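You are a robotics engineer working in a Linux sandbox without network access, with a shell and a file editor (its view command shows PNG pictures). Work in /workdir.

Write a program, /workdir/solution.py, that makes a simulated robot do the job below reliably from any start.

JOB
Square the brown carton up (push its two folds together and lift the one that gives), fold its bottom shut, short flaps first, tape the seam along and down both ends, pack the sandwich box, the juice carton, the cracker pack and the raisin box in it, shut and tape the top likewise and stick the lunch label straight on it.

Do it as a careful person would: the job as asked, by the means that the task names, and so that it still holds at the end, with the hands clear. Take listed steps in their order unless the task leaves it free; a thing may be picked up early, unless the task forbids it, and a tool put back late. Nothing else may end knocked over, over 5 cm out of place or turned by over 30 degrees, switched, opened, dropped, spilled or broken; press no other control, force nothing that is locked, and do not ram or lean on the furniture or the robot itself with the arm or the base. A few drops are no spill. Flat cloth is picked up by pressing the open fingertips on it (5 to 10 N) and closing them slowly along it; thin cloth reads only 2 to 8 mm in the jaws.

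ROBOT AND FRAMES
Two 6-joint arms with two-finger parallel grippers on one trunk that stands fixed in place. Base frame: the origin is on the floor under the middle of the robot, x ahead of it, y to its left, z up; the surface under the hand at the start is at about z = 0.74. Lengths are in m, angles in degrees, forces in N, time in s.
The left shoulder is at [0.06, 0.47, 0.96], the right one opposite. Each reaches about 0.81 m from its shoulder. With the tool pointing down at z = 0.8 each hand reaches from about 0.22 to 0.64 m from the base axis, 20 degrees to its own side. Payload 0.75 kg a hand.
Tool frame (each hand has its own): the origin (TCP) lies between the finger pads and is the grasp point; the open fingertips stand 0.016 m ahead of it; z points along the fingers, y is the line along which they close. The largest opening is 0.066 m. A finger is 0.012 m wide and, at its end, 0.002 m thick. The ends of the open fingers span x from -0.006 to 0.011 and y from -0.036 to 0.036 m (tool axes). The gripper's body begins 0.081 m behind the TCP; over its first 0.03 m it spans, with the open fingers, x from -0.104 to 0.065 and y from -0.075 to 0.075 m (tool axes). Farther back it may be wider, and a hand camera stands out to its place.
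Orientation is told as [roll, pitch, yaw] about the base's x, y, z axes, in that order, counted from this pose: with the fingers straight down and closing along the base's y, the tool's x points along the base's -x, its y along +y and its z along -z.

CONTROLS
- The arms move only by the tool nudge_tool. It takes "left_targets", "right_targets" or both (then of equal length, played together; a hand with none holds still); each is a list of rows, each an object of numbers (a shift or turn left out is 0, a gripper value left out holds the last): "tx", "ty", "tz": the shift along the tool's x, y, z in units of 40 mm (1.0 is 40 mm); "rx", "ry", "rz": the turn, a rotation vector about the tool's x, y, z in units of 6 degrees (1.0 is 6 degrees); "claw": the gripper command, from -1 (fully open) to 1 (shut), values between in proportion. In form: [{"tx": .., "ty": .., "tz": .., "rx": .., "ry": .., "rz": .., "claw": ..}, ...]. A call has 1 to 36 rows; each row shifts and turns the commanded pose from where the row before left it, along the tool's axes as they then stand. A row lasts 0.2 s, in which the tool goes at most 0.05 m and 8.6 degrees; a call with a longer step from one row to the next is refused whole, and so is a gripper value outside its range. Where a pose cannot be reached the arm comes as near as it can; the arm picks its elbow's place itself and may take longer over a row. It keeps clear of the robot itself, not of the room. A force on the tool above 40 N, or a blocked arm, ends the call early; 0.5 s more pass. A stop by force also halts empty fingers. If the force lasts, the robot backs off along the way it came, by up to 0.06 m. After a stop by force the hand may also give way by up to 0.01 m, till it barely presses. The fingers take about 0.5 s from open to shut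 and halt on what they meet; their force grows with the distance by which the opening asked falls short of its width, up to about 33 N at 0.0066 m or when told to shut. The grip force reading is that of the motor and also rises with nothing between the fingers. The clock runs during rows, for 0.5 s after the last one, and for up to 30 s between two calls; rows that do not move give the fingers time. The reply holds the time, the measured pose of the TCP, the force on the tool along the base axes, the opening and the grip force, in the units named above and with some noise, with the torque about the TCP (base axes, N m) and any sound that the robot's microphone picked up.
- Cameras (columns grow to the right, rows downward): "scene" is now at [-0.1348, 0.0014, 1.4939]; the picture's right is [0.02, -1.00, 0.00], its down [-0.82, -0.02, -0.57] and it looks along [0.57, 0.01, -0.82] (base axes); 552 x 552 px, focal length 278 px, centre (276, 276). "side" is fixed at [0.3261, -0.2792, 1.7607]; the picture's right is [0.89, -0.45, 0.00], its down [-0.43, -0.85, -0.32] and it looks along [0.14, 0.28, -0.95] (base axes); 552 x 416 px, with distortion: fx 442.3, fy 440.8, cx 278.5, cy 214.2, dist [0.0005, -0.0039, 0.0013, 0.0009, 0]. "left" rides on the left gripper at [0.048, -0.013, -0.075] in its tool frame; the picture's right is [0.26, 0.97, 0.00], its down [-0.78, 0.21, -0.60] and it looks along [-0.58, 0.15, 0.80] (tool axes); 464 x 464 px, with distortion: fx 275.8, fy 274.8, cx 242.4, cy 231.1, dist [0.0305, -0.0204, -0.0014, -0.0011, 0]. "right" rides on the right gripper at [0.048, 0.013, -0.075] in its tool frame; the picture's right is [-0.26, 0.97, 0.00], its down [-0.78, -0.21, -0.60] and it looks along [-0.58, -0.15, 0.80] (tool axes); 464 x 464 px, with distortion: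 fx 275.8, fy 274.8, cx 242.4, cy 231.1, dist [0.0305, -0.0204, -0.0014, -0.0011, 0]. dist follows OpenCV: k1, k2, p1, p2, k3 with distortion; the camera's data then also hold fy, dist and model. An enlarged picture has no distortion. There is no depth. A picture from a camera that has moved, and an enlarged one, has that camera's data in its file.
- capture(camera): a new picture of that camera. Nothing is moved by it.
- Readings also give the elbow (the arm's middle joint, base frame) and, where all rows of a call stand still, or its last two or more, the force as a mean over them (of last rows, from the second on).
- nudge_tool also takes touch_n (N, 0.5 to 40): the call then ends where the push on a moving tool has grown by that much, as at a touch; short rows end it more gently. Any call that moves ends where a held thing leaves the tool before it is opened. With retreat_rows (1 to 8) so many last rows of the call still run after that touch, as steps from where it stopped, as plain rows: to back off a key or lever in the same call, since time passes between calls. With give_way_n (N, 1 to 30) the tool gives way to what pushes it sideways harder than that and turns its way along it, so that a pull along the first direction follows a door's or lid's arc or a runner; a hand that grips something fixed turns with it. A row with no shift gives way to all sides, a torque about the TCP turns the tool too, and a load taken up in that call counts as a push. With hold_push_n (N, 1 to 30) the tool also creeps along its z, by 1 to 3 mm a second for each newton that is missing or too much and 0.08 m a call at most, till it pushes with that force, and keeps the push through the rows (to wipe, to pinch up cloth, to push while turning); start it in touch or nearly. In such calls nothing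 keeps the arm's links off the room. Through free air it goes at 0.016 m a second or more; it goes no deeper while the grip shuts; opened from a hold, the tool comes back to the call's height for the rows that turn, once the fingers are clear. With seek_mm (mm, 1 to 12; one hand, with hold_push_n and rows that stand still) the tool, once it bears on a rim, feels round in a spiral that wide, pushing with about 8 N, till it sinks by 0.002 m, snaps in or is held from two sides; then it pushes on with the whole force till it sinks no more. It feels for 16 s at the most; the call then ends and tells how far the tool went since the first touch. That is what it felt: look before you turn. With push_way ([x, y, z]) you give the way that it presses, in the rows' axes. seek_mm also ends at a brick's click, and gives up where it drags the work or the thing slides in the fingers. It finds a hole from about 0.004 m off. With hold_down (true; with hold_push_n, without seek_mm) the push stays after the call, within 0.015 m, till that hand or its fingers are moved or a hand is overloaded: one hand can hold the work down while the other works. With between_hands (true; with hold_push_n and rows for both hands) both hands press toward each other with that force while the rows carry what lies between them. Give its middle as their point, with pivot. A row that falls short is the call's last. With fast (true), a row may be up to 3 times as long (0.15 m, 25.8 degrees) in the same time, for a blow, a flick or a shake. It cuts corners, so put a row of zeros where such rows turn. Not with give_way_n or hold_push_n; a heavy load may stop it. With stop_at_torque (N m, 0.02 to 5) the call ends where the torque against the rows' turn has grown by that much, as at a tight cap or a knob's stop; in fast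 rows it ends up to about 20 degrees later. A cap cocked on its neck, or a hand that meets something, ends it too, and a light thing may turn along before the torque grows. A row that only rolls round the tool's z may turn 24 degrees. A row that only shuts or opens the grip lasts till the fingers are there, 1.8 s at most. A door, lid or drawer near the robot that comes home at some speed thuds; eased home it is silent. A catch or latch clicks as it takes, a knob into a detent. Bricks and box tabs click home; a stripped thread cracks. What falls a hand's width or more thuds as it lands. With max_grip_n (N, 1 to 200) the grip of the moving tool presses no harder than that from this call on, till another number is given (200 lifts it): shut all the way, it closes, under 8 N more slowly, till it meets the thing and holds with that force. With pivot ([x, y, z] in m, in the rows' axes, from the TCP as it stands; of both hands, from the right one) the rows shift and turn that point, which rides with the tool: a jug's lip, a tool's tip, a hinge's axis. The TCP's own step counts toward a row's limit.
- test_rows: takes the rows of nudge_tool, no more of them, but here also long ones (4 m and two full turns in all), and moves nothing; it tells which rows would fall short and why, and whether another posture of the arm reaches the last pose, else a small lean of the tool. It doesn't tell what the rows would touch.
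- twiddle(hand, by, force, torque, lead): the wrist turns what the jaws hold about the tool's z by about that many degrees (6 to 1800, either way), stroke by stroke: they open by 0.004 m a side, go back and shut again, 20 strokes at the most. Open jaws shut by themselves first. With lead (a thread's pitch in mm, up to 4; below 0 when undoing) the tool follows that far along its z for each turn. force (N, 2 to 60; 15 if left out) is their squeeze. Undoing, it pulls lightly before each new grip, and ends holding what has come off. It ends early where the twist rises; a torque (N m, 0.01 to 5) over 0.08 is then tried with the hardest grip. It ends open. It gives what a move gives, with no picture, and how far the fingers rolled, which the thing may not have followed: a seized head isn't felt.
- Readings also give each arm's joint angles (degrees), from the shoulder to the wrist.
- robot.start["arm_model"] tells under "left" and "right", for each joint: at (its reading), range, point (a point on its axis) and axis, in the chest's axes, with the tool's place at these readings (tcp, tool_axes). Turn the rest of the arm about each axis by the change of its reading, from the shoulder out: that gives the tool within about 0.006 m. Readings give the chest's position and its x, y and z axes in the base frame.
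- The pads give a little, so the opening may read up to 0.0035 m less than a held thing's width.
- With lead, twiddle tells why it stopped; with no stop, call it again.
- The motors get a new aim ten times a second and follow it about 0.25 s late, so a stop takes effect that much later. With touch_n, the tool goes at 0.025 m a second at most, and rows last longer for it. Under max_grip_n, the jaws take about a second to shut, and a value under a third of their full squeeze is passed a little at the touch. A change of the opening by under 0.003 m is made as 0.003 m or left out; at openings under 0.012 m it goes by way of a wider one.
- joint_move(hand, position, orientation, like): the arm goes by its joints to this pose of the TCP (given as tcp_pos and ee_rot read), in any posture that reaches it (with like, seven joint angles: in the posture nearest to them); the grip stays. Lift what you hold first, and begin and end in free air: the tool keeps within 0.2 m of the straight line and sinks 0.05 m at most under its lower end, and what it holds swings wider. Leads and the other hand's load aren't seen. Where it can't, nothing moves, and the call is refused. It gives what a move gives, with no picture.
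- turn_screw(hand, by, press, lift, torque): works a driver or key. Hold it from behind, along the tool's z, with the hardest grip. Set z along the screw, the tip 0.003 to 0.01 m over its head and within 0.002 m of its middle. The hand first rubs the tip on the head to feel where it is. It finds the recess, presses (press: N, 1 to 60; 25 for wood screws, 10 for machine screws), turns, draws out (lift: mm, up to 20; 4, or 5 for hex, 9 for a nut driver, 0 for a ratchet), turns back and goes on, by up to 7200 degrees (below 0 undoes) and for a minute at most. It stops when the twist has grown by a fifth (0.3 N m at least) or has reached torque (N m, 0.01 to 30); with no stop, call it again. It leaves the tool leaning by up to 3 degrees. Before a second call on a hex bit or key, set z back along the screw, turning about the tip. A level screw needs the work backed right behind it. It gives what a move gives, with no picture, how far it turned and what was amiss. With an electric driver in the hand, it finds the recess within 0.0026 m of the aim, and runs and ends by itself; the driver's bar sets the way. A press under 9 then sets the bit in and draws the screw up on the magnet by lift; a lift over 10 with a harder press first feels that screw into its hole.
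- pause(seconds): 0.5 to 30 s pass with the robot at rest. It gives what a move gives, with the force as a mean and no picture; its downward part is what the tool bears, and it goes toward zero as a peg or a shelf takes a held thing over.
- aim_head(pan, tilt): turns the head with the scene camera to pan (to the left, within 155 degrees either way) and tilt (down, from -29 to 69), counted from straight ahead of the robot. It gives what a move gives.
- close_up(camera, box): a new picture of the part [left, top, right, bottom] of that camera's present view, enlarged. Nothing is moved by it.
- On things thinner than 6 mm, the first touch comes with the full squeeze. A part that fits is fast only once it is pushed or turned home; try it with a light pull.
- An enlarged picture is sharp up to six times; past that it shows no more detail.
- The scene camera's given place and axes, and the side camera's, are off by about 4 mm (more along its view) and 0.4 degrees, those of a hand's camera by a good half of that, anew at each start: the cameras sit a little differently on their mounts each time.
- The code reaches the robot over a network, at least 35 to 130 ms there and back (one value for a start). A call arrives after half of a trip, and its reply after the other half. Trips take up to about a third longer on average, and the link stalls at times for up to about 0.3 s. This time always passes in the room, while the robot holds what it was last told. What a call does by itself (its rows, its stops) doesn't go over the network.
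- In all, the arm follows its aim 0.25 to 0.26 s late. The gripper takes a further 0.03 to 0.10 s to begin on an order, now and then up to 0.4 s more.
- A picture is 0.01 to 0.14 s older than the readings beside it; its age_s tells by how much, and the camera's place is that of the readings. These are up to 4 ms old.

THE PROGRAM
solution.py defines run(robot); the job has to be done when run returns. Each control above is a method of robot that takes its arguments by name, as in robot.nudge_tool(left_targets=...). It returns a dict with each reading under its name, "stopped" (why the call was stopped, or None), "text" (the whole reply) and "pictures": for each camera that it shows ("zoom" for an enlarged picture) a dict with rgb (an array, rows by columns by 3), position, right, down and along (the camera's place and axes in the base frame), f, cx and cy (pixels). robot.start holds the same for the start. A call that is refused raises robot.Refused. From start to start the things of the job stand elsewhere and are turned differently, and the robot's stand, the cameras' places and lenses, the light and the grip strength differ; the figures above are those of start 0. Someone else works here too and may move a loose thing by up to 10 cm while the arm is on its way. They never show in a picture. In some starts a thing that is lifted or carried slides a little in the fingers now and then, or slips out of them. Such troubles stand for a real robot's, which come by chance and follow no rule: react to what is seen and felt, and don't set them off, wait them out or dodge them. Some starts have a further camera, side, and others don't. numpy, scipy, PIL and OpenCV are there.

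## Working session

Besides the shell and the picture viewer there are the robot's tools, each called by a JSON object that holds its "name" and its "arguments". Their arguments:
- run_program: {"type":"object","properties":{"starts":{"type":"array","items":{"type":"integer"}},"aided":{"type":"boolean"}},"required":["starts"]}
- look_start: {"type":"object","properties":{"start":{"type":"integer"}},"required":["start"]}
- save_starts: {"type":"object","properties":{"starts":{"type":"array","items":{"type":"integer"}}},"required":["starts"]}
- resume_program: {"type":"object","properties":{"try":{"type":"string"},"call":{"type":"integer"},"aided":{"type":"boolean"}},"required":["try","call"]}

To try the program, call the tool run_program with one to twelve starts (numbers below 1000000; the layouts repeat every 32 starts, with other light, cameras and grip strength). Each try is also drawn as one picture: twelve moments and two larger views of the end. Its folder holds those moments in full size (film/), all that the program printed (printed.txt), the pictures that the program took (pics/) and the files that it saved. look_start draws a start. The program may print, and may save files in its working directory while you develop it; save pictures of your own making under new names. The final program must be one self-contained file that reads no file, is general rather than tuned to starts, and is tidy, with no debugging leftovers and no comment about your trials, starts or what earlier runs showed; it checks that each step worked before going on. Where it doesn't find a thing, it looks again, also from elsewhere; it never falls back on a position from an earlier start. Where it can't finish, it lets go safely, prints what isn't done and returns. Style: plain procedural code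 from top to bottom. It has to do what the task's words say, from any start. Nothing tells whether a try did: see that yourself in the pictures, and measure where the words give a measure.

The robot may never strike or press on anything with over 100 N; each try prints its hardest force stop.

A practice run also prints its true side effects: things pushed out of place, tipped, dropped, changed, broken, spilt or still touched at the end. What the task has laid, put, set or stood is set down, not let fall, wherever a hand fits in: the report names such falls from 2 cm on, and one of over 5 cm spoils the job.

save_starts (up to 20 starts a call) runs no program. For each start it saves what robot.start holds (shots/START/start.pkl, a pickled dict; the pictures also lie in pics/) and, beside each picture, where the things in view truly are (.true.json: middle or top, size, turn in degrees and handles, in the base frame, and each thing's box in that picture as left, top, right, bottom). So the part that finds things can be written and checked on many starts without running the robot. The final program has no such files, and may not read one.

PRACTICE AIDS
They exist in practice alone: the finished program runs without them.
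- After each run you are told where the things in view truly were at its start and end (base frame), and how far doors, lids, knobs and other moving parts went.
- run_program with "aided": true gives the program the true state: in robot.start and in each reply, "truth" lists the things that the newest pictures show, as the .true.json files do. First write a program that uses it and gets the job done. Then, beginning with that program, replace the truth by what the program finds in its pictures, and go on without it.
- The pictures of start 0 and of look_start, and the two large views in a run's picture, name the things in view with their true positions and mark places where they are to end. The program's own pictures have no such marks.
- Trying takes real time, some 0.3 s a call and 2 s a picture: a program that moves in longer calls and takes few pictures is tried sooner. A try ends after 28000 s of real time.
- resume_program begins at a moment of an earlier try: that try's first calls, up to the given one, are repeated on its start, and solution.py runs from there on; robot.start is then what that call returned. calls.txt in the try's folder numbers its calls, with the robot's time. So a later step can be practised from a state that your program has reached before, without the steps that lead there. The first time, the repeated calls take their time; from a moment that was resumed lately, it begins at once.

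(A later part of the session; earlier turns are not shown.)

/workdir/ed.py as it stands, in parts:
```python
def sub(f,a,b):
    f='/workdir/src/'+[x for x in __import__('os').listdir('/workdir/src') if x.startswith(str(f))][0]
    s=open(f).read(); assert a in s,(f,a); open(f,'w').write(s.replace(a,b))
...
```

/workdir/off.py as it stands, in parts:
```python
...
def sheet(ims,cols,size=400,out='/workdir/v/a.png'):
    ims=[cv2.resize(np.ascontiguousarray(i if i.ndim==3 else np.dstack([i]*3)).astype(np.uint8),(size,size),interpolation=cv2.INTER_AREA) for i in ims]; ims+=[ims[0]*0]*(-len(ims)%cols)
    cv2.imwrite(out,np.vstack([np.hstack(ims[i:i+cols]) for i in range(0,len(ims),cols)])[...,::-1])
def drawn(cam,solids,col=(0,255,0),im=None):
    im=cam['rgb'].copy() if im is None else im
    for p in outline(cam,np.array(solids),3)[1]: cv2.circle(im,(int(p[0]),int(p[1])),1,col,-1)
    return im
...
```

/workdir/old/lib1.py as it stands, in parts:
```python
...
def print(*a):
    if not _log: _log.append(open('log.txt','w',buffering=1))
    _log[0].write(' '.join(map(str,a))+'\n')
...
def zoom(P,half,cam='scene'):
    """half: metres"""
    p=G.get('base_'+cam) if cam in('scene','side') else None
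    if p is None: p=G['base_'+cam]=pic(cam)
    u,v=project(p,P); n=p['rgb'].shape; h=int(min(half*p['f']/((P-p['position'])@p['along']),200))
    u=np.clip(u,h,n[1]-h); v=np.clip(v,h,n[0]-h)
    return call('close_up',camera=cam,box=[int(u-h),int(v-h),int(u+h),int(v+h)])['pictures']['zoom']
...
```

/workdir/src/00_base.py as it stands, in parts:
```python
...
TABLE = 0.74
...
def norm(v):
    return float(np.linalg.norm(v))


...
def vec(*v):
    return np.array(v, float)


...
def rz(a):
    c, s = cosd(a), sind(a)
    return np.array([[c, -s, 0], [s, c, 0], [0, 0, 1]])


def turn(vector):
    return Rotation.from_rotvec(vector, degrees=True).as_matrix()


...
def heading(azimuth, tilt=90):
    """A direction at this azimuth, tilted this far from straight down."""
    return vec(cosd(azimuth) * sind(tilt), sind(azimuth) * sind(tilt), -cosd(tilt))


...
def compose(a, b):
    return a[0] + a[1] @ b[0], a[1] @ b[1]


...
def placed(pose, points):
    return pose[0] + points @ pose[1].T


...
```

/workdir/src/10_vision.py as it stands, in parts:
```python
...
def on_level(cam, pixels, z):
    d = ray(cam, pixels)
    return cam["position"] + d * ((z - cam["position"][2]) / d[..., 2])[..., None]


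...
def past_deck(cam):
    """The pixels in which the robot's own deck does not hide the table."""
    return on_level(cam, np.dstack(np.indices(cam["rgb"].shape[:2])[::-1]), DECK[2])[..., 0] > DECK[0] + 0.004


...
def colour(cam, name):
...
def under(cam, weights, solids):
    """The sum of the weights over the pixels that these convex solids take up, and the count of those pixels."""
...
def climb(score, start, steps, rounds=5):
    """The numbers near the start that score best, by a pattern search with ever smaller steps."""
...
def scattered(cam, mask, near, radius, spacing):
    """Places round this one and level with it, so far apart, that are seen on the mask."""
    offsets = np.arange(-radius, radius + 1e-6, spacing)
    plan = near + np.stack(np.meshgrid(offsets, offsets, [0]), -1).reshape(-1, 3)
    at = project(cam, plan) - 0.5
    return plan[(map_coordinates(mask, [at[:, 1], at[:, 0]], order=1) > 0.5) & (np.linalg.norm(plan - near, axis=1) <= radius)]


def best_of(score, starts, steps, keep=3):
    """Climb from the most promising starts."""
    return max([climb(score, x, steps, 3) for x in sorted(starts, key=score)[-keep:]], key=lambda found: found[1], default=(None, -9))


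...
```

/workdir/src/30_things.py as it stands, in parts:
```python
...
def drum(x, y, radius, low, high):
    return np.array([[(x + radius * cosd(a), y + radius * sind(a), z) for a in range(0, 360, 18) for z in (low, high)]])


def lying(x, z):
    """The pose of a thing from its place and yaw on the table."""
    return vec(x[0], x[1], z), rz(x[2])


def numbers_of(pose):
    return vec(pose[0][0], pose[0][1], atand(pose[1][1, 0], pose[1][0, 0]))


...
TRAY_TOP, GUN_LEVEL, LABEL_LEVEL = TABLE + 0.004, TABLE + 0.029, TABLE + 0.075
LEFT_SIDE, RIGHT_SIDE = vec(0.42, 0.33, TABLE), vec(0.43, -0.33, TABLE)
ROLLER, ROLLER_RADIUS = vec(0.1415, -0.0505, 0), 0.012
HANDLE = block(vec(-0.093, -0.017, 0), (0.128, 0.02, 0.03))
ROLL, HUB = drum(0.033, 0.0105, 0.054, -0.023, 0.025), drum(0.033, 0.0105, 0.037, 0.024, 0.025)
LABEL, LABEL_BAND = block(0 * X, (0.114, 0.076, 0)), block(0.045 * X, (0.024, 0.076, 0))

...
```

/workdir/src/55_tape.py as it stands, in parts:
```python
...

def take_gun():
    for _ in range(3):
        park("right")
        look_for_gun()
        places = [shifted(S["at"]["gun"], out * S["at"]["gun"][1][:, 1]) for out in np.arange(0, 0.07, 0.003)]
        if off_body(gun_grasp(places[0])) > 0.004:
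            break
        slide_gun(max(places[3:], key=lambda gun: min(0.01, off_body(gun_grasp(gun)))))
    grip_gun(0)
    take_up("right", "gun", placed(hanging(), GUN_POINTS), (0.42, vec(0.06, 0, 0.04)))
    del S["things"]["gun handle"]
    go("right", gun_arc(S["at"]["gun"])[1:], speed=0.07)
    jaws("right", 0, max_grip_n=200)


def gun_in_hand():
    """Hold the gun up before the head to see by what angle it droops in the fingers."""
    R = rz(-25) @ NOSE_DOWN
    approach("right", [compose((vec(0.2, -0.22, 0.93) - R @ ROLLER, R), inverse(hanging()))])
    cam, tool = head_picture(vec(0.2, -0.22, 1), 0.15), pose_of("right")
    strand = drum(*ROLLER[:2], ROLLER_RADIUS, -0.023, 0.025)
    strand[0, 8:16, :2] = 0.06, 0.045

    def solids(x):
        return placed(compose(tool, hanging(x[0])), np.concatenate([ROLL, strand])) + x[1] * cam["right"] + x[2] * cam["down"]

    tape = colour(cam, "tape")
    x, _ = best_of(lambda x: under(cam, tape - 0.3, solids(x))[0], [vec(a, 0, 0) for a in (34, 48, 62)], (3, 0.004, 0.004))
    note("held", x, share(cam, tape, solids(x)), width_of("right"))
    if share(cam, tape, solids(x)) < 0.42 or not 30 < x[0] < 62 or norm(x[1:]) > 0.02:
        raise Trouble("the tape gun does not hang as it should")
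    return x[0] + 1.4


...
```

```bash
cd /workdir && cat src/10_vision.py; cat off.py | head -50; cat sm.sh lg.sh ed.py
```

```text
# ----------------------------------------------------------------- cameras

LENS = vec(0.048, 0, -0.075)  # about where a hand's camera sits in its tool frame


def project(cam, points):
    d = np.asarray(points, float) - cam["position"]
    depth = np.maximum(d @ cam["along"], 0.01)
    x, y = d @ cam["right"] / depth, d @ cam["down"] / depth
    if cam.get("dist") is not None:
        k1, k2, p1, p2, _ = cam["dist"]
        r = np.minimum(x * x + y * y, 1.5)
        gain = 1 + k1 * r + k2 * r * r
        x, y = x * gain + 2 * p1 * x * y + p2 * (r + 2 * x * x), y * gain + p1 * (r + 2 * y * y) + 2 * p2 * x * y
    return np.stack([cam["cx"] + cam["f"] * x, cam["cy"] + cam.get("fy", cam["f"]) * y], -1)


def ray(cam, pixels):
    pixels = np.asarray(pixels, float)
    x = x0 = (pixels[..., 0] - cam["cx"]) / cam["f"]
    y = y0 = (pixels[..., 1] - cam["cy"]) / cam.get("fy", cam["f"])
    if cam.get("dist") is not None:
        k1, k2, p1, p2, _ = cam["dist"]
        for _ in range(3):
            r = x * x + y * y
            gain = 1 + k1 * r + k2 * r * r
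            x, y = (x0 - 2 * p1 * x * y - p2 * (r + 2 * x * x)) / gain, (y0 - p1 * (r + 2 * y * y) - 2 * p2 * x * y) / gain
    return np.multiply.outer(x, cam["right"]) + np.multiply.outer(y, cam["down"]) + cam["along"]


def on_level(cam, pixels, z):
    d = ray(cam, pixels)
    return cam["position"] + d * ((z - cam["position"][2]) / d[..., 2])[..., None]


def carried(cam, by):
    """The camera, moved by a rigid motion."""
    turned = {k: by[1] @ cam[k] for k in ("right", "down", "along")}
    return dict(cam, position=by[0] + by[1] @ cam["position"], **turned)


def remounted(cam, error):
    """The camera, shifted and turned in its own axes."""
    A = np.column_stack([cam["right"], cam["down"], cam["along"]])
    R = turn(A @ error[3:])
    return carried(cam, (cam["position"] - R @ cam["position"] + A @ error[:3], R))


def hand_camera(raw, offset, mount):
    hand, q = raw["hand"], raw["joints"]
    return remounted(carried(raw, compose(forward(hand, q + offset), inverse(forward(hand, q)))), mount)


def raw_hand_picture(hand):
    picture = call("capture", camera=hand)["pictures"][hand]
    return dict(picture, hand=hand, joints=read_joints(hand))


def hand_picture(hand):
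    return hand_camera(raw_hand_picture(hand), S["offset"][hand], S["mount"][hand])


def aim_head(pan, tilt):
    call("aim_head", pan=pan, tilt=tilt)
    S["view"] = call("capture", camera="scene")["pictures"]["scene"]


def raw_head_picture(point, radius):
    view = S["view"]
    half = int(np.clip(radius * view["f"] / ((point - view["position"]) @ view["along"]), 20, 270))
    u, v = np.clip(project(view, point), half, np.array(view["rgb"].shape[1::-1]) - half).astype(int).tolist()
    return call("close_up", camera="scene", box=[u - half, v - half, u + half, v + half])["pictures"]["zoom"]


def head_picture(point, radius):
    """An enlarged picture from the head of what lies round this point."""
    return remounted(raw_head_picture(point, radius), S["head"])


def shades(cam):
    """Per pixel: how far red outweighs blue, how far it outweighs green, and the brightness."""
    if "shades" not in cam:
        f = cv2.GaussianBlur(cam["rgb"].astype(np.float32), (0, 0), 0.7)
        total = f.sum(2) + 12
        cam["shades"] = (f[..., 0] - f[..., 2]) / total, (f[..., 0] - f[..., 1]) / total, total / 3
    return cam["shades"]


def slab(origin, a, b, c):
    return origin + CORNERS @ np.array([a, b, c])


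def cover(cam, solids):
    """The pixels that those of these convex solids take up that lie before the camera."""
    mask = np.zeros(cam["rgb"].shape[:2], np.uint8)
    for solid in solids[((solids - cam["position"]) @ cam["along"]).min(1) > 0.02]:
        hull = cv2.convexHull(np.clip(np.round((project(cam, solid) - 0.5) * 8), -3e4, 3e4).astype(np.int32))
        cv2.fillConvexPoly(mask, hull, 1, shift=3)
    return mask > 0


def grown(mask, by):
    kernel = cv2.getStructuringElement(cv2.MORPH_ELLIPSE, (2 * abs(by) + 1,) * 2)
    return (cv2.dilate if by > 0 else cv2.erode)(mask.astype(np.uint8), kernel) > 0


def outline(cam, solids, spacing=5):
    """Points on the outline of the solids: a function that gives them in space, their pixels and their normals."""
    height, width = cam["rgb"].shape[:2]
    sides, owner, part, normals = [], [], [], []
    for k, corners in enumerate(project(cam, solids)):
        hull = cv2.convexHull(corners.astype(np.float32), returnPoints=False).ravel()
        a = corners[hull]
        d = np.roll(a, -1, 0) - a
        length = np.linalg.norm(d, axis=1) + 1e-9
        n = np.c_[d[:, 1], -d[:, 0]] / length[:, None]
        n *= np.sign(((a - corners.mean(0)) * n).sum(1))[:, None]
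        sides.append((n, (a * n).sum(1)))
        for i, count in enumerate((np.minimum(length, 600) / spacing).astype(int)):
            owner += [(k, hull[i], hull[(i + 1) % len(hull)])] * count
            part += [(j + 0.5) / count for j in range(count)]
            normals += [n[i]] * count
    owner, part, normals = np.array(owner, int).reshape(-1, 3), np.array(part)[:, None], np.array(normals).reshape(-1, 2)

    def in_space(s):
        return s[owner[:, 0], owner[:, 1]] * (1 - part) + s[owner[:, 0], owner[:, 2]] * part

    pixels = project(cam, in_space(solids))
    keep = (pixels.min(1) > 3) & (pixels[:, 0] < width - 3) & (pixels[:, 1] < height - 3)
    for k, (n, reach) in enumerate(sides):
        keep &= (((pixels + 0.4 * normals) @ n.T - reach).max(1) > 0) | (owner[:, 0] == k)
    owner, part = owner[keep], part[keep]
    return in_space, pixels[keep], normals[keep]


def edge_offsets(inside, usable, pixels, normals, reach):
    """How far along each normal `inside` turns negative, and whether it does so within reach."""
    s = np.arange(-reach - 3, reach + 3.01, 0.5)
    at = pixels[:, None] + normals[:, None] * s[None, :, None] - 0.5
    at = [at[..., 1], at[..., 0]]
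    v = map_coordinates(inside, at, order=1, mode="nearest")
    ok = map_coordinates(usable.astype(np.float32), at, order=1) > 0.9
    here, there = v[:, 6:-7], v[:, 7:-6]
    edge = (here > 0) & (there <= 0) & (v[:, :-13] > 0) & (v[:, 13:] < 0) & ok[:, :-13] & ok[:, 13:] & ok[:, 6:-7]
    offset = s[6:-7] + 0.5 * here / np.maximum(here - there, 1e-6)
    best = np.arange(len(v)), np.where(edge, np.abs(offset), 1e3).argmin(1)
    return offset[best], edge[best]


def fit_outlines(views, start, spread, reaches, mean=None):
    """Adjust numbers till model outlines lie on the edges seen.

    A view is (model, inside, usable, numbers): model(x) gives a camera and solids and depends on x[numbers].
    Returns the numbers and, per view, the share and the count of outline points that found their edge.
    """
    x, spread = np.array(start, float), np.array(spread, float)
    mean = x.copy() if mean is None else mean
    for reach in reaches:
        blocks = []
        for model, inside, usable, numbers in views:
            in_space, pixels, normals = outline(*model(x))
            offset, found = edge_offsets(inside, usable, pixels, normals, reach)
            slopes = np.zeros((len(pixels), len(x)))
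            for i in numbers:
                cam, solids = model(x + np.eye(len(x))[i] * spread[i] / 100)
                slopes[:, i] = ((project(cam, in_space(solids)) - pixels) * normals).sum(1) * 100
            blocks.append((slopes[found], offset[found], usable[pixels[:, 1].astype(int), pixels[:, 0].astype(int)].sum()))
        J, r, d = np.vstack([b[0] for b in blocks]), np.concatenate([b[1] for b in blocks]), np.zeros(len(x))
        for _ in range(8):
            w = 1 / (1 + ((r - J @ d) / max(0.8, reach / 6)) ** 2) ** 2 / 9
            d = np.linalg.solve(J.T @ (J * w[:, None]) + np.eye(len(x)), J.T @ (w * r) - (x - mean) / spread)
        x += d * spread
    hits = np.array([(np.abs(offset - slopes @ d) < 1.8).sum() for slopes, offset, _ in blocks])
    return x, hits / np.maximum([b[2] for b in blocks], 1), hits


def past_deck(cam):
    """The pixels in which the robot's own deck does not hide the table."""
    return on_level(cam, np.dstack(np.indices(cam["rgb"].shape[:2])[::-1]), DECK[2])[..., 0] > DECK[0] + 0.004


def card_colour(cam, solids):
    """`inside` and `usable` for brown card, from the colours on and round the solids."""
    warm, red, light = shades(cam)
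    body = cover(cam, solids)
    on = body & (light > 0.45 * np.percentile(light, 85))
    if on.sum() < 50:
        return np.full(warm.shape, -1, np.float32), np.zeros(warm.shape, bool)
    level = np.median(light[on])
    around = grown(body, 30) & ~body & (light > 0.9 * level)
    plain = np.percentile(warm[around], 30) if around.any() else 0.03
    card = max(np.median(warm[on]), plain + 0.05)
    return warm - (card + plain) / 2, (light > 0.4 * level) & (red < np.median(red[on]) + 0.09) & past_deck(cam)


def plan_view(cam, centre, half, z, scale):
    """The picture redrawn from above for things at height z, and the place of each of its pixels."""
    dy, dx = np.meshgrid(np.arange(half[1], -half[1], -scale), np.arange(half[0], -half[0], -scale))
    places = np.dstack([centre[0] + dx, centre[1] + dy, np.full_like(dx, z)])
    at = (project(cam, places) - 0.5).astype(np.float32)
    return {"rgb": cv2.remap(cam["rgb"], at[..., 0], at[..., 1], cv2.INTER_LINEAR)}, places


def blobs(mask, least):
    count, labels, stats, _ = cv2.connectedComponentsWithStats(mask.astype(np.uint8), connectivity=4)
    order = sorted(range(1, count), key=lambda k: -stats[k, cv2.CC_STAT_AREA])
    return [labels == k for k in order if stats[k, cv2.CC_STAT_AREA] >= least]


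def bounding_box(points):
    """Middle, long side, short side and the long side's direction of the least rectangle round these places."""
    (x, y), (a, b), angle = cv2.minAreaRect((points[:, :2] * 1000).astype(np.float32))
    return vec(x, y, 0) / 1000, max(a, b) / 1000, min(a, b) / 1000, angle if a >= b else angle + 90


# the range of hues, and the least saturation at each of them
COLOURS = {"red": ((-16, 11), (0.28, 0.28)), "orange": ((12, 28), (0.33, 0.33)), "yellow": ((34, 42, 46, 76), (0.62, 0.55, 0.14, 0.14)),
           "blue": ((-155, -125), (0.27, 0.27)), "green": ((105, 160), (0.25, 0.25)), "tape": ((20, 40), (0.56, 0.56)),
           "card": ((20, 46), (0.2, 0.2))}
GLARING = {"orange": (44, 0.22, 0.55), "card": (62, 0.18, 0.45)}  # where red is blown out: the highest hue, the range of saturations


def hsv(cam):
    """Hue, saturation and brightness, with the colour cast taken out and the whitest things at about 1."""
    if "hsv" not in cam:
        f = cv2.GaussianBlur(cam["rgb"].astype(np.float32), (0, 0), 0.7) + 1
        top, light = f.max(2), np.percentile(f.max(2), 90)
        plain = (f.min(2) > 0.75 * top) & (top > 0.5 * light) & (top < 250)
        white = np.median(f[plain] / top[plain, None], 0) if plain.sum() > 500 else np.ones(3)
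        hue, saturation, value = cv2.split(cv2.cvtColor((f / white / light).astype(np.float32), cv2.COLOR_RGB2HSV))
        cam["hsv"] = wrap(hue), saturation, value
    return cam["hsv"]


def colour(cam, name):
    hue, saturation, value = hsv(cam)
    found = (saturation > np.interp(hue, *COLOURS[name], left=2, right=2)) & (value > 0.13)
    if name in GLARING:
        highest, palest, fullest = GLARING[name]
        found |= (cam["rgb"][..., 0] >= 245) & (hue > COLOURS[name][0][0]) & (hue < highest) & (saturation > palest) & (saturation < fullest)
    return found.astype(np.float32)


def under(cam, weights, solids):
    """The sum of the weights over the pixels that these convex solids take up, and the count of those pixels."""
    points = project(cam, solids) - 0.5
    low = np.clip(np.floor(points.min((0, 1))), 0, weights.shape[::-1]).astype(int)
    high = np.clip(np.ceil(points.max((0, 1))) + 1, 0, weights.shape[::-1]).astype(int)
    if np.any(high <= low):
        return 0.0, 1
    mask = np.zeros((high - low)[::-1], np.uint8)
    for corners in np.clip(np.round((points - low) * 8), -3e4, 3e4).astype(np.int32):
        cv2.fillConvexPoly(mask, cv2.convexHull(corners), 1, shift=3)
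    count = cv2.countNonZero(mask)
    return cv2.mean(weights[low[1]:high[1], low[0]:high[0]], mask)[0] * count, max(count, 1)


def share(cam, weights, solids):
    total, count = under(cam, weights, solids)
    return total / count


def climb(score, start, steps, rounds=5):
    """The numbers near the start that score best, by a pattern search with ever smaller steps."""
    x, best = np.array(start, float), score(np.array(start, float))
    for size in 0.5 ** np.arange(rounds):
        for _ in range(12):
            before = best
            for d in np.diag(steps)[np.array(steps) > 0] * size:
                for sign in (1, -1):
                    value = score(x + sign * d)
                    if value > best:
                        x, best = x + sign * d, value
                        break
            if best == before:
                break
    return x, best


def scattered(cam, mask, near, radius, spacing):
    """Places round this one and level with it, so far apart, that are seen on the mask."""
    offsets = np.arange(-radius, radius + 1e-6, spacing)
    plan = near + np.stack(np.meshgrid(offsets, offsets, [0]), -1).reshape(-1, 3)
    at = project(cam, plan) - 0.5
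    return plan[(map_coordinates(mask, [at[:, 1], at[:, 0]], order=1) > 0.5) & (np.linalg.norm(plan - near, axis=1) <= radius)]


def best_of(score, starts, steps, keep=3):
    """Climb from the most promising starts."""
    return max([climb(score, x, steps, 3) for x in sorted(starts, key=score)[-keep:]], key=lambda found: found[1], default=(None, -9))


def looking_at(hand, point, way, distance, dip=0.725):
    """The tool pose from which the hand's camera sees the point this way, at this slope toward the fingers."""
    R = axes(way, x=-Z) @ axes(vec(-dip, -0.26 * dip * SIDE[hand], 1), x=X).T
    return point - distance * way - R @ LENS, R


def views_of(hand, point, radius):
    """Pictures of what lies round this point: from the head, and then from a hand above it."""
    yield head_picture(point, radius)
    park(*HANDS)
    yield head_picture(point, radius)
    for distance, (azimuth, tilt) in product((0.42, 0.32), ((0, 20), (-40, 35), (40, 35))):
        q = ease(hand, [looking_at(hand, point, heading(bearing(hand, point) + azimuth, tilt), distance, 0.33)])[0]
        if q is not None and clearance(hand, q, obstacles(hand)) > 0.02:
            travel(hand, q, None if hand in S["held"] else 0.066)
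            yield hand_picture(hand)


def seek(name, find, hand, point, radius):
    for cam in views_of(hand, point, radius):
        found = find(cam)
        if found is not None:
            return found
    raise Trouble(f"the {name} is not to be seen")
import pickle,sys,glob,time,warnings
warnings.filterwarnings('ignore')
for f in sorted(glob.glob('/workdir/src/[0-8]*.py')): exec(open(f).read())
np.set_printoptions(precision=4,suppress=True,linewidth=200)
def note(*a): print(*a)
def data(s):
    return pickle.load(open(sorted(glob.glob(f'/workdir/runs/05[46]_start{s}/data.pkl')+glob.glob(f'/workdir/runs/057_start{s}/data.pkl'))[-1],'rb'))
def calibrated(D,tag):
    p=dict(D[tag][0]); head,offset,mount=D['cal']
    return hand_camera(p,offset[p['hand']],mount[p['hand']]) if 'hand' in p else remounted(p,head)
def sheet(ims,cols,size=400,out='/workdir/v/a.png'):
    ims=[cv2.resize(np.ascontiguousarray(i if i.ndim==3 else np.dstack([i]*3)).astype(np.uint8),(size,size),interpolation=cv2.INTER_AREA) for i in ims]; ims+=[ims[0]*0]*(-len(ims)%cols)
    cv2.imwrite(out,np.vstack([np.hstack(ims[i:i+cols]) for i in range(0,len(ims),cols)])[...,::-1])
def drawn(cam,solids,col=(0,255,0),im=None):
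    im=cam['rgb'].copy() if im is None else im
    for p in outline(cam,np.array(solids),3)[1]: cv2.circle(im,(int(p[0]),int(p[1])),1,col,-1)
    return im
import functools
@functools.lru_cache(None)
def rec(run): return pickle.load(open(f'/workdir/runs/{run}/rec.pkl','rb'))
def pic(run,n,cal=True):
    _,pics,(head,offset,mount)=rec(run); p,t,q=pics[n]; p=dict(p); k=sorted(pics).index(n)
    files=[f for f in sorted(glob.glob(f'/workdir/runs/{run}/pics/*.png')) if '/000_' not in f]
    files=files[-len(pics):]
    p['rgb']=cv2.imread(files[k])[...,::-1].copy(); c=p['cam']
    if cal: p=hand_camera(dict(p,hand=c,joints=q[c]),offset[c],mount[c]) if c in HANDS else remounted(p,head)
    p['T']={x['name'].replace('brown carton ',''):x for x in (t['things'] if isinstance(t,dict) else t or [])}
    return p
#!/bin/bash
# sm.sh runprefix : troubles etc.
cd /workdir; for d in runs/$1_*; do echo "-- ${d#*_start} $(tail -1 $d/log.txt | cut -d' ' -f4-)"; awk '/==/{j=$3} /TROUBLE|SLOW|abort|label at|Error/{print j, $0}' $d/log.txt | sed -E 's/  */ /g; s/a hand was stopped: stopped//' | cut -c1-${2:-110} | awk '!(/label at/ && !s++)'; done
#!/bin/bash
# lg.sh run fromjob [width]
d=$(ls -d /workdir/runs/*${1} | tail -1); awk "/== ${2:-0} /{f=1} f" $d/log.txt | sed -E 's/  */ /g; s/\[ /[/g; s/ \]/]/g; s/([^0-9])0\.([0-9])/\1.\2/g; s/([0-9])\.0?([] ])/\1\2/g; s/([0-9][0-9]\.[0-9])[0-9]+/\1/g' | cut -c1-${3:-190}
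def sub(f,a,b):
    f='/workdir/src/'+[x for x in __import__('os').listdir('/workdir/src') if x.startswith(str(f))][0]
    s=open(f).read(); assert a in s,(f,a); open(f,'w').write(s.replace(a,b))
def between(f,a,b,new):
    f='/workdir/src/'+[x for x in __import__('os').listdir('/workdir/src') if x.startswith(str(f))][0]
    s=open(f).read(); i=s.index(a); j=s.index(b,i) if b else len(s); open(f,'w').write(s[:i]+new+s[j:])
```

```bash
cd /workdir && for r in 065_start1 097_start25 100_start111 101_start107; do echo "--- $r"; grep -c "left the tool" runs/$r/printed.txt; [ -f runs/$r/log.txt ] && grep -n -B3 -A9 "STOP.*right hand): the held thing" runs/$r/log.txt | cut -c1-150 | sed -E 's/  */ /g'; done; grep -l "left the tool" runs/*/printed.txt | wc -l; ls runs/113_start7020; cat runs/113_start7020/pics/507_right.json | head -c 900
```

```text
--- 065_start1
1
44-[164] place [ 0.35 -0.05 -26.5 ] 5.260
45-[169] gun [-1.688 0. 0. ] 0.966
46-[172] gun width 0.022
47:[173] STOP stopped in row 11 (right hand): the held thing left the tool; the commanded pose is now the measured one
48-[173] TROUBLE a hand was stopped: stopped in row 11 (right hand): the held thing left the tool; the commanded pose is now th
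49-[182] seen bottom up [ 0.346 -0.06 ] [-27 2 88 88 54 53] 0.070 | m[ 0.345 -0.056 0.866] y-27.0 t90 fbf=52 ftf=2 lbf=89 rbf=89
50-[183] seen bottom up [ 0.346 -0.06 ] [-27 2 88 92 54 53] 0.070 | m[ 0.345 -0.056 0.866] y-27.0 t90 fbf=52 ftf=2 lbf=89 rbf=89
51-[183] here 11.107
52-[183] place [ 0.35 -0.05 -26.5 ] 5.260
53-[188] gun [-2.625 -2.25 0. ] 0.932
54-[191] gun width 0.022
55-[195] held [46. 0. 0.002] 0.621 0.022
56-[197] confirm [0. 0. 0.] 0
--- 097_start25
1
159-[451] here 4.488
160-[456] gun 0 [-2.062 3. 0. ] 0.970
161-[459] gun width 0.022
162:[460] STOP stopped in row 14 (right hand): the held thing left the tool; the commanded pose is now the measured one
163-[460] TROUBLE a move was cut short (stopped in row 14 (right hand): the held thing left the tool)
164-[469] seen upright [ 0.337 -0.074] [-34 -2 88 88 50 52] 0.000 | m[ 0.335 -0.07 0.792] y-34.0 t90 btf=51 rtf=89
165-[469] here 4.488
166-[474] gun 20 [-1.5 3.75 0. ] 0.982
167-[477] gun width 0.030
168-[486] gun 0 [-2.25 3.188 0. ] 0.963
169-[489] gun width 0.022
170-[493] held [48. 0.003 0.008] 0.584 0.022
171-[495] confirm [1. 0. 0.] 115
--- 100_start111
1
55-[187] place [ 0.351 -0.085 -28. ] 0.930
56-[192] gun 0 [0. 1.5 0. ] 0.962
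57-[195] gun width 0.022
58:[196] STOP stopped in row 19 (right hand): the held thing left the tool; the commanded pose is now the measured one
59-[196] TROUBLE a move was cut short (stopped in row 19 (right hand): the held thing left the tool)
60-[205] seen bottom up [ 0.343 -0.089] [-28 1 87 88 53 54] 0.020 | m[ 0.341 -0.086 0.866] y-28.0 t90 bbf=53 fbf=52 ftf=2 lbf=88 lw=89 rbf=88 r
61-[205] here 13.729
62-[205] place [ 0.351 -0.085 -28. ] 0.930
63-[210] gun 0 [-0.562 1.5 0. ] 0.963
64-[213] gun width 0.022
65-[217] held [46. 0. 0.006] 0.620 0.022
66-[219] confirm [0. 0. 0.] 0
67-[222] pressed [-1. 0. 0.] [ 0.342 -0.089 -28. ] | m[ 0.34 -0.087 0.866] y-28.0 t90 bbf=90 fbf=90 ftf=2 lbf=90 lw=89 rbf=90
--- 101_start107
1
54-[184] gun width 0.029
55-[193] gun 0 [ 0.188 -0.188 0. ] 0.971
56-[196] gun width 0.022
57:[197] STOP stopped in row 6 (right hand): the held thing left the tool; the commanded pose is now the measured one
58-[197] TROUBLE a move was cut short (stopped in row 6 (right hand): the held thing left the tool)
59-[206] seen bottom up [ 0.34 -0.094] [-26 2 88 89 53 53] 0.010 | m[ 0.337 -0.093 0.866] y-27.0 t90 fbf=52 ftf=2 lbf=88 lw=89 rbf=88 rw=89
60-[206] here 0.392
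61-[211] gun 0 [-0.188 -0.188 0. ] 0.977
62-[214] gun width 0.022
63-[218] held [45.75 -0.003 0.008] 0.630 0.022
64-[220] confirm [0. 0. 0.] 0
65-[223] pressed [1. 4. 0.] [ 0.341 -0.09 -26.5 ] | m[ 0.338 -0.09 0.866] y-26.0 t90 bbf=90 fbf=90 lbf=90 lw=89 rbf=90 rw=89
66-[225] slide [50.25 0. -4. ]
10
calls.txt
film
film.png
pics
printed.txt
solution.py
{"position": [0.2907, -0.3742, 1.1325], "right": [-0.1293, 0.9889, 0.0725], "down": [0.8071, 0.0625, 0.5872], "along": [0.5761, 0.1345, -0.8062], "f": 275.8, "cx": 242.4, "cy": 231.1, "fy": 274.8, "dist": [0.0305, -0.0204, -0.0014, -0.0011, 0], "model": "radial", "age_s": 0.023}
```

```bash
cd /workdir && cat src/40_carton.py | sed -n 95,191p; sed -n 60,132p src/50_shut.py
```

```text
            overbent = np.maximum(np.r_[-4 - x[3], x[4:] - 92], 0).sum()
            return likeness(cam, carton_shape(stance, x), sharpness, shown) - trust @ np.abs(x - start) - 120 * overbent

        for flaps in ((4, 5), (6, 7), 4, 5, 6, 7) if steps[4] and sharpness < 2 else ():
            x = max([x] + [np.where(np.isin(range(8), flaps), angle, x) for angle in range(0, 91, 9)], key=score)
        shown = in_sight(cam, carton_shape(stance, x))
        x = climb(lambda x: score(x, shown), x, steps / 2 ** sharpness, 2)[0]
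    return x


def note_carton(stance, place, skew=0, flaps=OPEN):
    S["stance"], S["carton"], S["skew"], S["flaps"] = stance, np.array(place[:3], float), skew, np.array(flaps, float)
    S["carton solids"] = carton_shape(stance, np.r_[place[:3], skew, flaps])
    corners = carton_shape(stance, np.r_[0, 0, 0, skew, flaps]).reshape(-1, 3)
    mark("carton", lying(place, 0), corners.min(0), corners.max(0))


def carton_picture():
    return head_picture(vec(*S["carton"][:2], TABLE + 0.08), 0.29)


def see_carton(*stances):
    """Find in which of these stances the carton is, and where."""
    park(*HANDS)
    for far in (0, 0.07, 0.14):
        cam, fits = carton_picture(), []
        for stance in stances:
            forms = [(skew, *OPEN) for skew in (88, 45, 0)] if stance == "on its side" else [(0, *S["flaps"] * (stance == S["stance"]))]
            starts = [np.r_[S["carton"] + (a, b, yaw), form] for form in forms for a in {-far, 0, far} for b in {-far, 0, far}
                      for yaw in (range(-75, 91, 15) if far else [0])]
            starts.sort(key=lambda x: under(cam, carton_clues(cam)[0], carton_shape(stance, x))[0])
            for x in (fit_carton(cam, stance, start) for start in starts[-4:]):
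                fits.append((likeness(cam, carton_shape(stance, x)), stance, x))
        _, stance, x = max(fits, key=lambda fit: fit[0])
        seen(cam, fits)
        if mismatch(cam, carton_shape(stance, x)) < (0.12 + 0.04 * min(S["misses"], 2) if far else 0.07):
            note_carton(stance, x, x[3], x[4:])
            return stance
    S["misses"] += 1
    raise Trouble("the carton is not to be seen " + " or ".join(stances))


def standing(place=None):
    return lying(S["carton"] if place is None else place, ON_BOTTOM if S["stance"] == "upright" else ON_FLAPS)


def see_standing(stance, facing):
    """The pose of the standing carton, its x about the given way."""
    see_carton(stance)
    if abs(wrap(S["carton"][2] - facing)) > 90:
        note_carton(stance, S["carton"] + (0, 0, 180), S["skew"], S["flaps"][[1, 0, 3, 2]])
    S["carton"][2] = facing + wrap(S["carton"][2] - facing)
    return standing()


def confirm_carton():
    """With the hands all but on the carton, see that it is still where it was."""
    cam, before = carton_picture(), np.r_[S["carton"], S["skew"], S["flaps"]]
    now = fit_carton(cam, S["stance"], before, free=False)
    gain = likeness(cam, carton_shape(S["stance"], now)) - likeness(cam, carton_shape(S["stance"], before))
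    note("confirm", ((now - before)[:3] * (1000, 1000, 1)).round(), round(gain))
    if norm((now - before)[:3] * (1, 1, 0.002)) > 0.009 and gain > 1000:
        S["carton"] = now[:3]
        raise Trouble("the carton has been moved")


# ------------------------------------------------- choosing where to work

def best_place(cost, wish, steps):
    """The numbers near those wished for at which the cost is least."""
    def score(x):
        return -cost(x) - 0.02 * np.sum(((x - wish) / np.maximum(steps, 1e-9)) ** 2)

    x, value = climb(score, wish, steps, 3)
    if value < -2:
        others = [wish + 3 * (vec(*k) - 1) * steps for k in np.ndindex(*[3] * len(wish))]
        x, value = max((x, value), best_of(score, others, steps, 2), key=lambda found: found[1])
    note("place", x, round(cost(x), 2))
    return x


def bowed_way(start, goal, cost):
    """Places from the start to the goal, on a way that bows out to where they cost least."""
    def way(bulge):
        return [start + (goal - start) * t + np.r_[bulge, 0] * sind(180 * t) for t in np.linspace(0, 1, 9)]

    return way(best_place(lambda bulge: sum(cost(x) for x in way(bulge)[1:-1]) + 2000 * bulge @ bulge, vec(0, 0), (0.015, 0.015)))


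def cramped(x, support):
    """A penalty for a standing carton that is near other things, or whose middle is not so far in from the table's edge."""
    ground = footprint(x, (END, FLANK))
    return 4 * crowding(ground) + 4 * lack(gap_to(ground, BODY), 0.01) + 20 * lack(x[0] - S["edge"], support)


def strains(ways):
    return sum(strain(hand, way) for hand, way in ways.items())
    cost += strain("right", [compose(carton, NEAR_FLAP[0])]) + strain("right", [on_both_short_flaps(carton, z) for z in (0.1, 0)])
    cost += strain("left", [across_seam(carton, 0, -0.04, 0.06), across_seam(carton, 0, -0.032), across_seam(carton, 0.02, 0.045)])
    way = taping_way(carton, held)
    gun = np.vstack([placed(compose(pose, held), GUN_POINTS) for pose in way])
    cost += strain("right", way) + lack(gap_to(gun, BODY), 0.02) + crowding(gun, 0.02, ("carton", "gun", "gun handle"))
    cost += lack(room_for_gun(gun_rest(), carton), 0.015)
    if level == ON_BOTTOM:
        return cost + strain("right", labelling_way(carton)[::5])
    return cost + strains({h: [compose(lying(x - (0, 0, 90), level), clamping(h, SECOND_ROLL, 0.015))] for h in HANDS})


def shift_carton(goal):
    """Slide the standing carton to this place: by an open flap, or else between both hands."""
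    frames = [standing(x) for x in bowed_way(S["carton"], goal, lambda x: cramped(x, 0.05) / 4)]
    if S["flaps"][2] < 15:
        way = min(([compose(frame, grasp) for frame in frames] for grasp in NEAR_FLAP), key=lambda way: strain("right", way))
        approach("right", [shifted(way[0], 0.07 * Z)] + way, grip=0.04)
        pinch_flap("right", way[0])
        go("right", way, spin=25)
        jaws("right", 0.03)
        step("right", 0.06 * Z)
    else:
        holds = [([(p, R @ rz(yaw)) for p, R in frames], (half, vec(0, aside, 0.015), 0, 20))
                 for yaw, half in ((0, END), (-90, FLANK)) for aside in (0, 0.03, -0.03)]
        carry_carton(*min(holds, key=lambda hold: strains(clamp_ways(*hold))))
    note_carton(S["stance"], goal, S["skew"], S["flaps"])


def turn_for_taping(stance, slack=1.5):
    level = see_standing(stance, -60)[0][2]
    here = taping_cost(S["carton"], level)
    note("here", here)
    if here < slack:
        return True
    goal = best_place(lambda x: taping_cost(x, level), vec(max(TAPING_PLACE[0], S["edge"] + 0.06), *TAPING_PLACE[1:]), (0.02, 0.02, 6))
    if norm((S["carton"] - goal) * (1, 1, 0.0025)) < 0.012 or here < taping_cost(goal, level) + slack:
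        return True
    shift_carton(goal)


def fold_long_flaps(stance):
    if not turn_for_taping(stance, 10):
        return False
    if min(S["flaps"][2:]) > 38:
        return True
    carton = standing()
    w, loose = carton[1][:, 1], max(S["flaps"][2:]) < 25
    left, right = ([on_long_flap(carton, h, max(a, first - 5)) for a in range(0, 89, 8)] for h, first in zip(HANDS, S["flaps"][:1:-1]))
    approach("left", [shifted(left[0], 0.03 * Z + 0.03 * w)] + left, grip=0)
    if loose:
        approach("right", [on_both_short_flaps(carton, z) for z in (0.1, 0)], grip=0.066)
        go("right", on_both_short_flaps(carton, 0.03))
        confirm_carton()
        go("right", on_both_short_flaps(carton, -0.016), speed=0.04)
    go("left", shifted(left[0], 0.008 * Z), speed=0.06)
    go("left", left[:2], speed=0.04, push=-6 * Z - 1.5 * w)
    go("left", left[2:7], speed=0.05, push=-8 * Z)
    watch("48")
    if loose:
        go("right", [shifted(on_both_short_flaps(carton, z), -out * w) for z, out in ((0.04, 0.015), (0.11, 0.04))])
    go("left", left[7:], speed=0.04)
    approach("right", [shifted(right[0], 0.03 * Z - 0.03 * w)] + right, grip=0)
    go("right", shifted(right[0], 0.008 * Z), speed=0.06)
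    go("right", right[:2], speed=0.04, push=-6 * Z + 1.5 * w)
    go("right", right[2:6], speed=0.05, push=-8 * Z)
    watch("40")
    go("left", [on_long_flap(carton, "left", a) for a in (75, 60, 45)], speed=0.05, push=0 * Z)
    step("left", 0.04 * Z + 0.03 * w)
    go("right", right[6:], speed=0.04)
    call("pause", seconds=6)
    go("right", [on_long_flap(carton, "right", a) for a in (75, 60, 45)], speed=0.05, push=0 * Z)
    step("right", 0.04 * Z - 0.05 * w)
    S["flaps"][:] = 88, 88, 52, 52
```

```bash
cd /workdir && cp -r src old/src_ctx13a && cat > t40.py <<'EOF'
from off import *
import json
def load(run,n):
    f=glob.glob(f'/workdir/runs/{run}/pics/{n:03d}_*.png')[0]
    c=json.load(open(f[:-4]+'.json')); c={k:(np.array(v) if isinstance(v,list) else v) for k,v in c.items()}
    c['rgb']=cv2.imread(f)[...,::-1].copy(); return c
GUN_EDGES = [(vec(-0.157, -0.007, -0.029), 21.7, -1), (vec(-0.157, -0.027, -0.029), -6.8, 1)]
def tipped(gun, edge, angle=90):
    corner, way, sense = edge
    R = turn(sense * angle * heading(way))
    return compose(gun, (corner - R @ corner, R))
if __name__=='__main__':
    e=GUN_EDGES[0]
    g=tipped(lying((0,0,0),GUN_LEVEL),e); print(g, tipped(lying((0,0,0),GUN_LEVEL),GUN_EDGES[1]))
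    R=rz(-67-numbers_of(g)[2]); g=(vec(0.247,-0.212,0.789),R@g[1])
    ims=[]
    for n in (504,503,509,507):
        cam=load('113_start7020',n)
        im=drawn(cam,placed(g,HANDLE)); im=drawn(cam,placed(g,ROLL),im=im); im=drawn(cam,placed(g,drum(*ROLLER[:2],0.012,-0.023,0.025)),im=im)
        ims+=[im,np.dstack([colour(cam,'red'),colour(cam,'tape'),0*colour(cam,'tape')])*255]
    sheet(ims,4,420)
EOF
python3 t40.py
```

```text
(array([-0.0298,  0.0748,  0.7915]), array([[ 0.8633,  0.3435, -0.3697],
       [ 0.3435,  0.1367,  0.9291],
       [ 0.3697, -0.9291,  0.    ]])) (array([-0.0088, -0.0739,  0.7854]), array([[ 0.986 , -0.1176, -0.1184],
       [-0.1176,  0.014 , -0.993 ],
       [ 0.1184,  0.993 , -0.    ]]))
```

View /workdir/v/a.png

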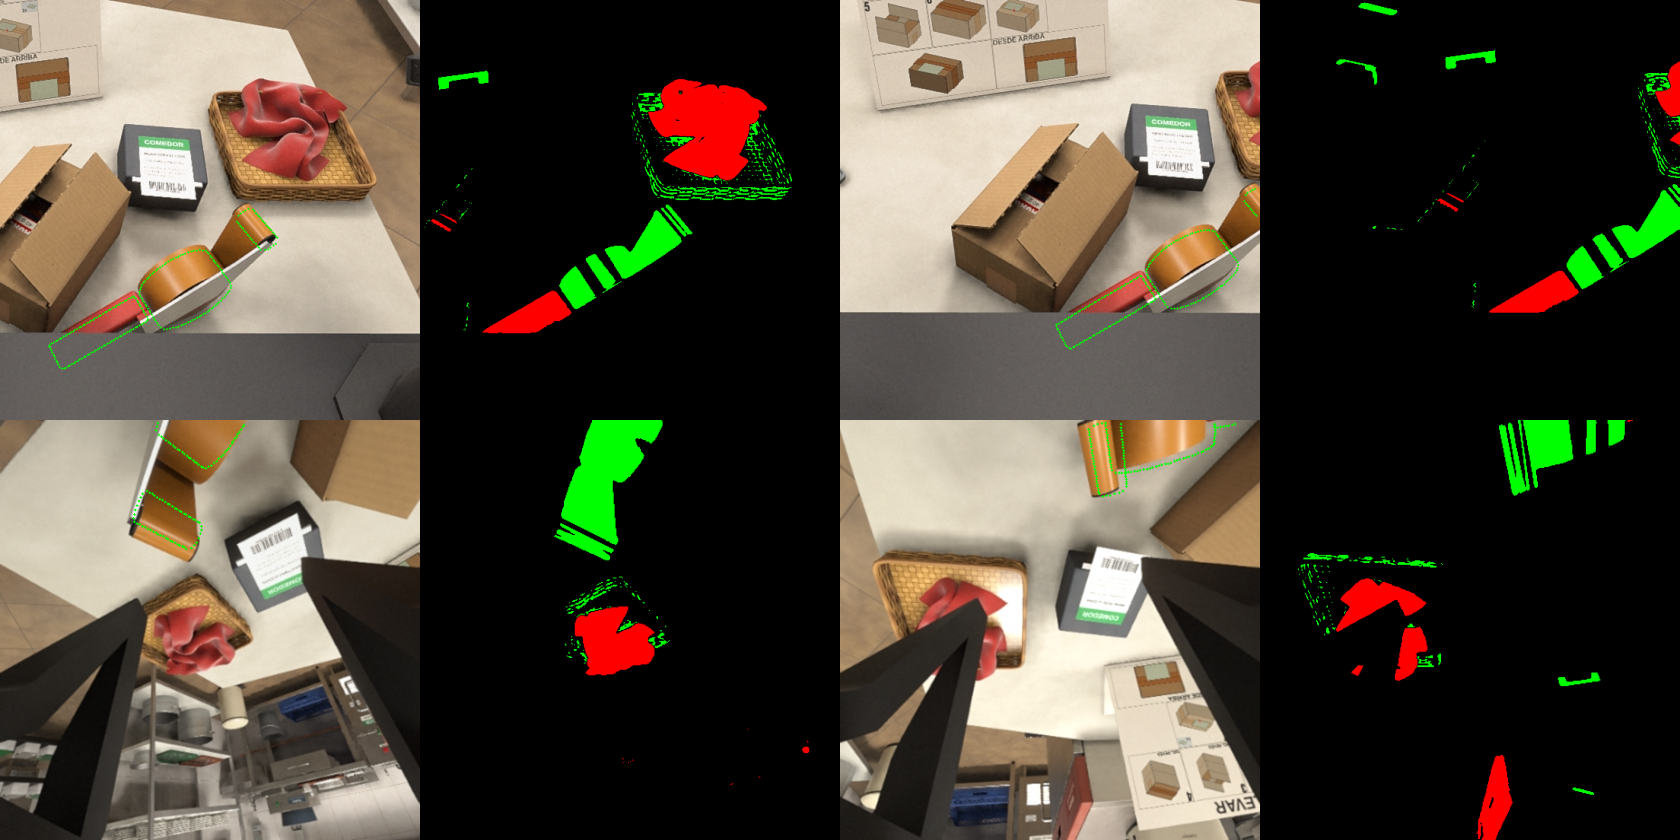

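```bash
cd /workdir && cat > _e.py <<'EOF'
from ed import *
sub(30,'''LABEL, LABEL_BAND =''','''STRAND = drum(*ROLLER[:2], ROLLER_RADIUS, -0.023, 0.025)
STRAND[0, 8:16, :2] = 0.06, 0.045
PLATE = np.hstack([ROLL[:, ::2], STRAND[:, ::2]])
LABEL, LABEL_BAND =''')
sub(55,'''    strand = drum(*ROLLER[:2], ROLLER_RADIUS, -0.023, 0.025)
    strand[0, 8:16, :2] = 0.06, 0.045
''','')
sub(55,'np.concatenate([ROLL, strand])','np.concatenate([ROLL, STRAND])')
sub(55,'''def take_gun():
    for _ in range(3):''','''def tipped(x, angle):
    """The gun that would lie flat at this place and yaw, tipped up on to its roll (above zero) or its roller (below)."""
    corner, way = (vec(-0.157, -0.007, -0.029), 21.7) if angle > 0 else (vec(-0.157, -0.027, -0.029), -6.8)
    R = turn(-angle * heading(way))
    return compose(lying(x, GUN_LEVEL), (corner - R @ corner, R))


def fit_fallen_gun(cam, places, angles):
    """Of the guns tipped by these angles, with their handles near these places: the place and angle of the best match."""
    red, tape = ((colour(cam, name) - 0.4) * past_deck(cam) for name in ("red", "tape"))

    def score(x):
        gun = tipped(x, x[3])
        hub_shown = (cam["position"] - gun[0]) @ gun[1][:, 2] > 0
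        face = HUB if hub_shown else PLATE
        parts = (red, HANDLE, 1), (red, face, hub_shown), (tape, np.concatenate([ROLL, STRAND, face]), 1), (tape, face, -1)
        return sum(sign * under(cam, weights, placed(gun, solids))[0] for weights, solids, sign in parts)

    def starts(angle):
        return [vec(*(p - placed(tipped((0, 0, yaw), angle), HANDLE[0].mean(0)))[:2], yaw, angle) for p in places for yaw in range(-180, 180, 15)]

    fits = [best_of(score, starts(angle), (0.008, 0.008, 4, 0)) for angle in angles]
    note("fallen", *[f"{x} {value:.0f}" for x, value in fits])
    x = climb(score, max(fits, key=lambda fit: fit[1])[0], (0.002, 0.002, 1, 0), 3)[0]
    return x[:3], x[3]


def take_gun():
    for _ in range(3):''')
EOF
python3 _e.py; cat > t41.py <<'EOF'
from t40 import load
from off import *
import json,os,sys
cam=load('113_start7020',504)
t=time.time(); P=scattered(cam,colour(cam,'red'),vec(0.3,-0.28,GUN_LEVEL),0.3,0.02); print(len(P))
x,a=fit_fallen_gun(cam,P,(0,90,-90)); g=tipped(x,a); print(x,a,g[0],numbers_of(g),time.time()-t)
ims=[drawn(cam,placed(g,ROLL),im=drawn(cam,placed(g,HANDLE)))]
# flat guns: the picture before the close look preceding each grasp
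def note(*a): print('   ',*[s.split(']')[1] for s in a[1:]],end='')
import off; off.note=note
for run in sorted(glob.glob('runs/11[23]_*')):
    pics=sorted(int(os.path.basename(p).split('_')[0]) for p in glob.glob(run+'/pics/*zoom.png'))
    done=0
    for n in pics:
        if n<150: continue
        c=json.load(open(glob.glob(run+f'/pics/{n:03d}_zoom.json')[0]))
        c={k:(np.array(v) if isinstance(v,list) else v) for k,v in c.items()}
        mid=on_level(c,[c['cx'],c['cy']],TABLE) if False else None
        cam=load(os.path.basename(run),n); h,w=cam['rgb'].shape[:2]; m=on_level(cam,[w/2,h/2],TABLE)
        if norm(m-RIGHT_SIDE)<0.01:
            P=scattered(cam,colour(cam,'red'),vec(0.33,-0.3,GUN_LEVEL),0.25,0.02); t=time.time()
            print(run,n,len(P),end=''); x,a=fit_fallen_gun(cam,P,(0,90,-90)); print('  ->',a,round(time.time()-t,1))
            done+=1
            if done>=2: break
sheet(ims,1,500)
EOF
python3 t41.py
```

```text
24
fallen [  0.1668  -0.062  120.       0.    ] 1069 [  0.1794  -0.2439 -90.      90.    ] 4079 [  0.3951  -0.4695 150.     -90.    ] 1141
[  0.1789  -0.2439 -89.75  ] 90.0 [ 0.2536 -0.2138  0.7915] [  0.2536  -0.2138 -68.05  ] 0.7118656635284424
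runs/112_start1004 232 33     6137  1921  2127  -> 0.0 0.9
runs/112_start1004 474 33     6153  1872  2145  -> 0.0 0.9
runs/112_start2021 208 22     7052  3071  2694  -> 0.0 0.6
runs/112_start2021 221 25     6981  3214  2816  -> 0.0 0.6
runs/112_start28 213 25     6284  2128  2367  -> 0.0 0.7
runs/112_start28 453 25     6398  2256  2421  -> 0.0 0.6
runs/112_start29 229 20     6697  2038  2467  -> 0.0 0.6
runs/112_start29 468 25     6788  2083  2518  -> 0.0 0.6
runs/112_start30 212 19     6200  2118  2260  -> 0.0 0.5
runs/112_start30 452 23     6179  2112  2290  -> 0.0 0.6
runs/112_start31 227 46     6617  1816  2350  -> 0.0 1.0
runs/112_start31 240 45     6730  1984  2392  -> 0.0 1.0
runs/113_start3014 228 16     6350  3064  2470  -> 0.0 0.4
runs/113_start3014 528 17     6309  3048  2416  -> 0.0 0.5
runs/113_start4042 211 18     5699  2589  2282  -> 0.0 0.5
runs/113_start4042 494 18     5680  2563  2306  -> 0.0 0.6
runs/113_start5009 212 27     6555  2104  2529  -> 0.0 0.8
runs/113_start5009 506 28     6690  2164  2657  -> 0.0 0.9
runs/113_start6003 211 26     5640  2036  2246  -> 0.0 0.8
runs/113_start6003 451 28     5570  2033  2244  -> 0.0 0.9
runs/113_start7020 226 34     6359  2003  2035  -> 0.0 1.0
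runs/113_start7020 485 35     6594  1989  2267  -> 0.0 1.0
runs/113_start8023 227 23     6056  1749  1935  -> 0.0 0.7
runs/113_start8023 467 27     6136  1723  2072  -> 0.0 0.9
```

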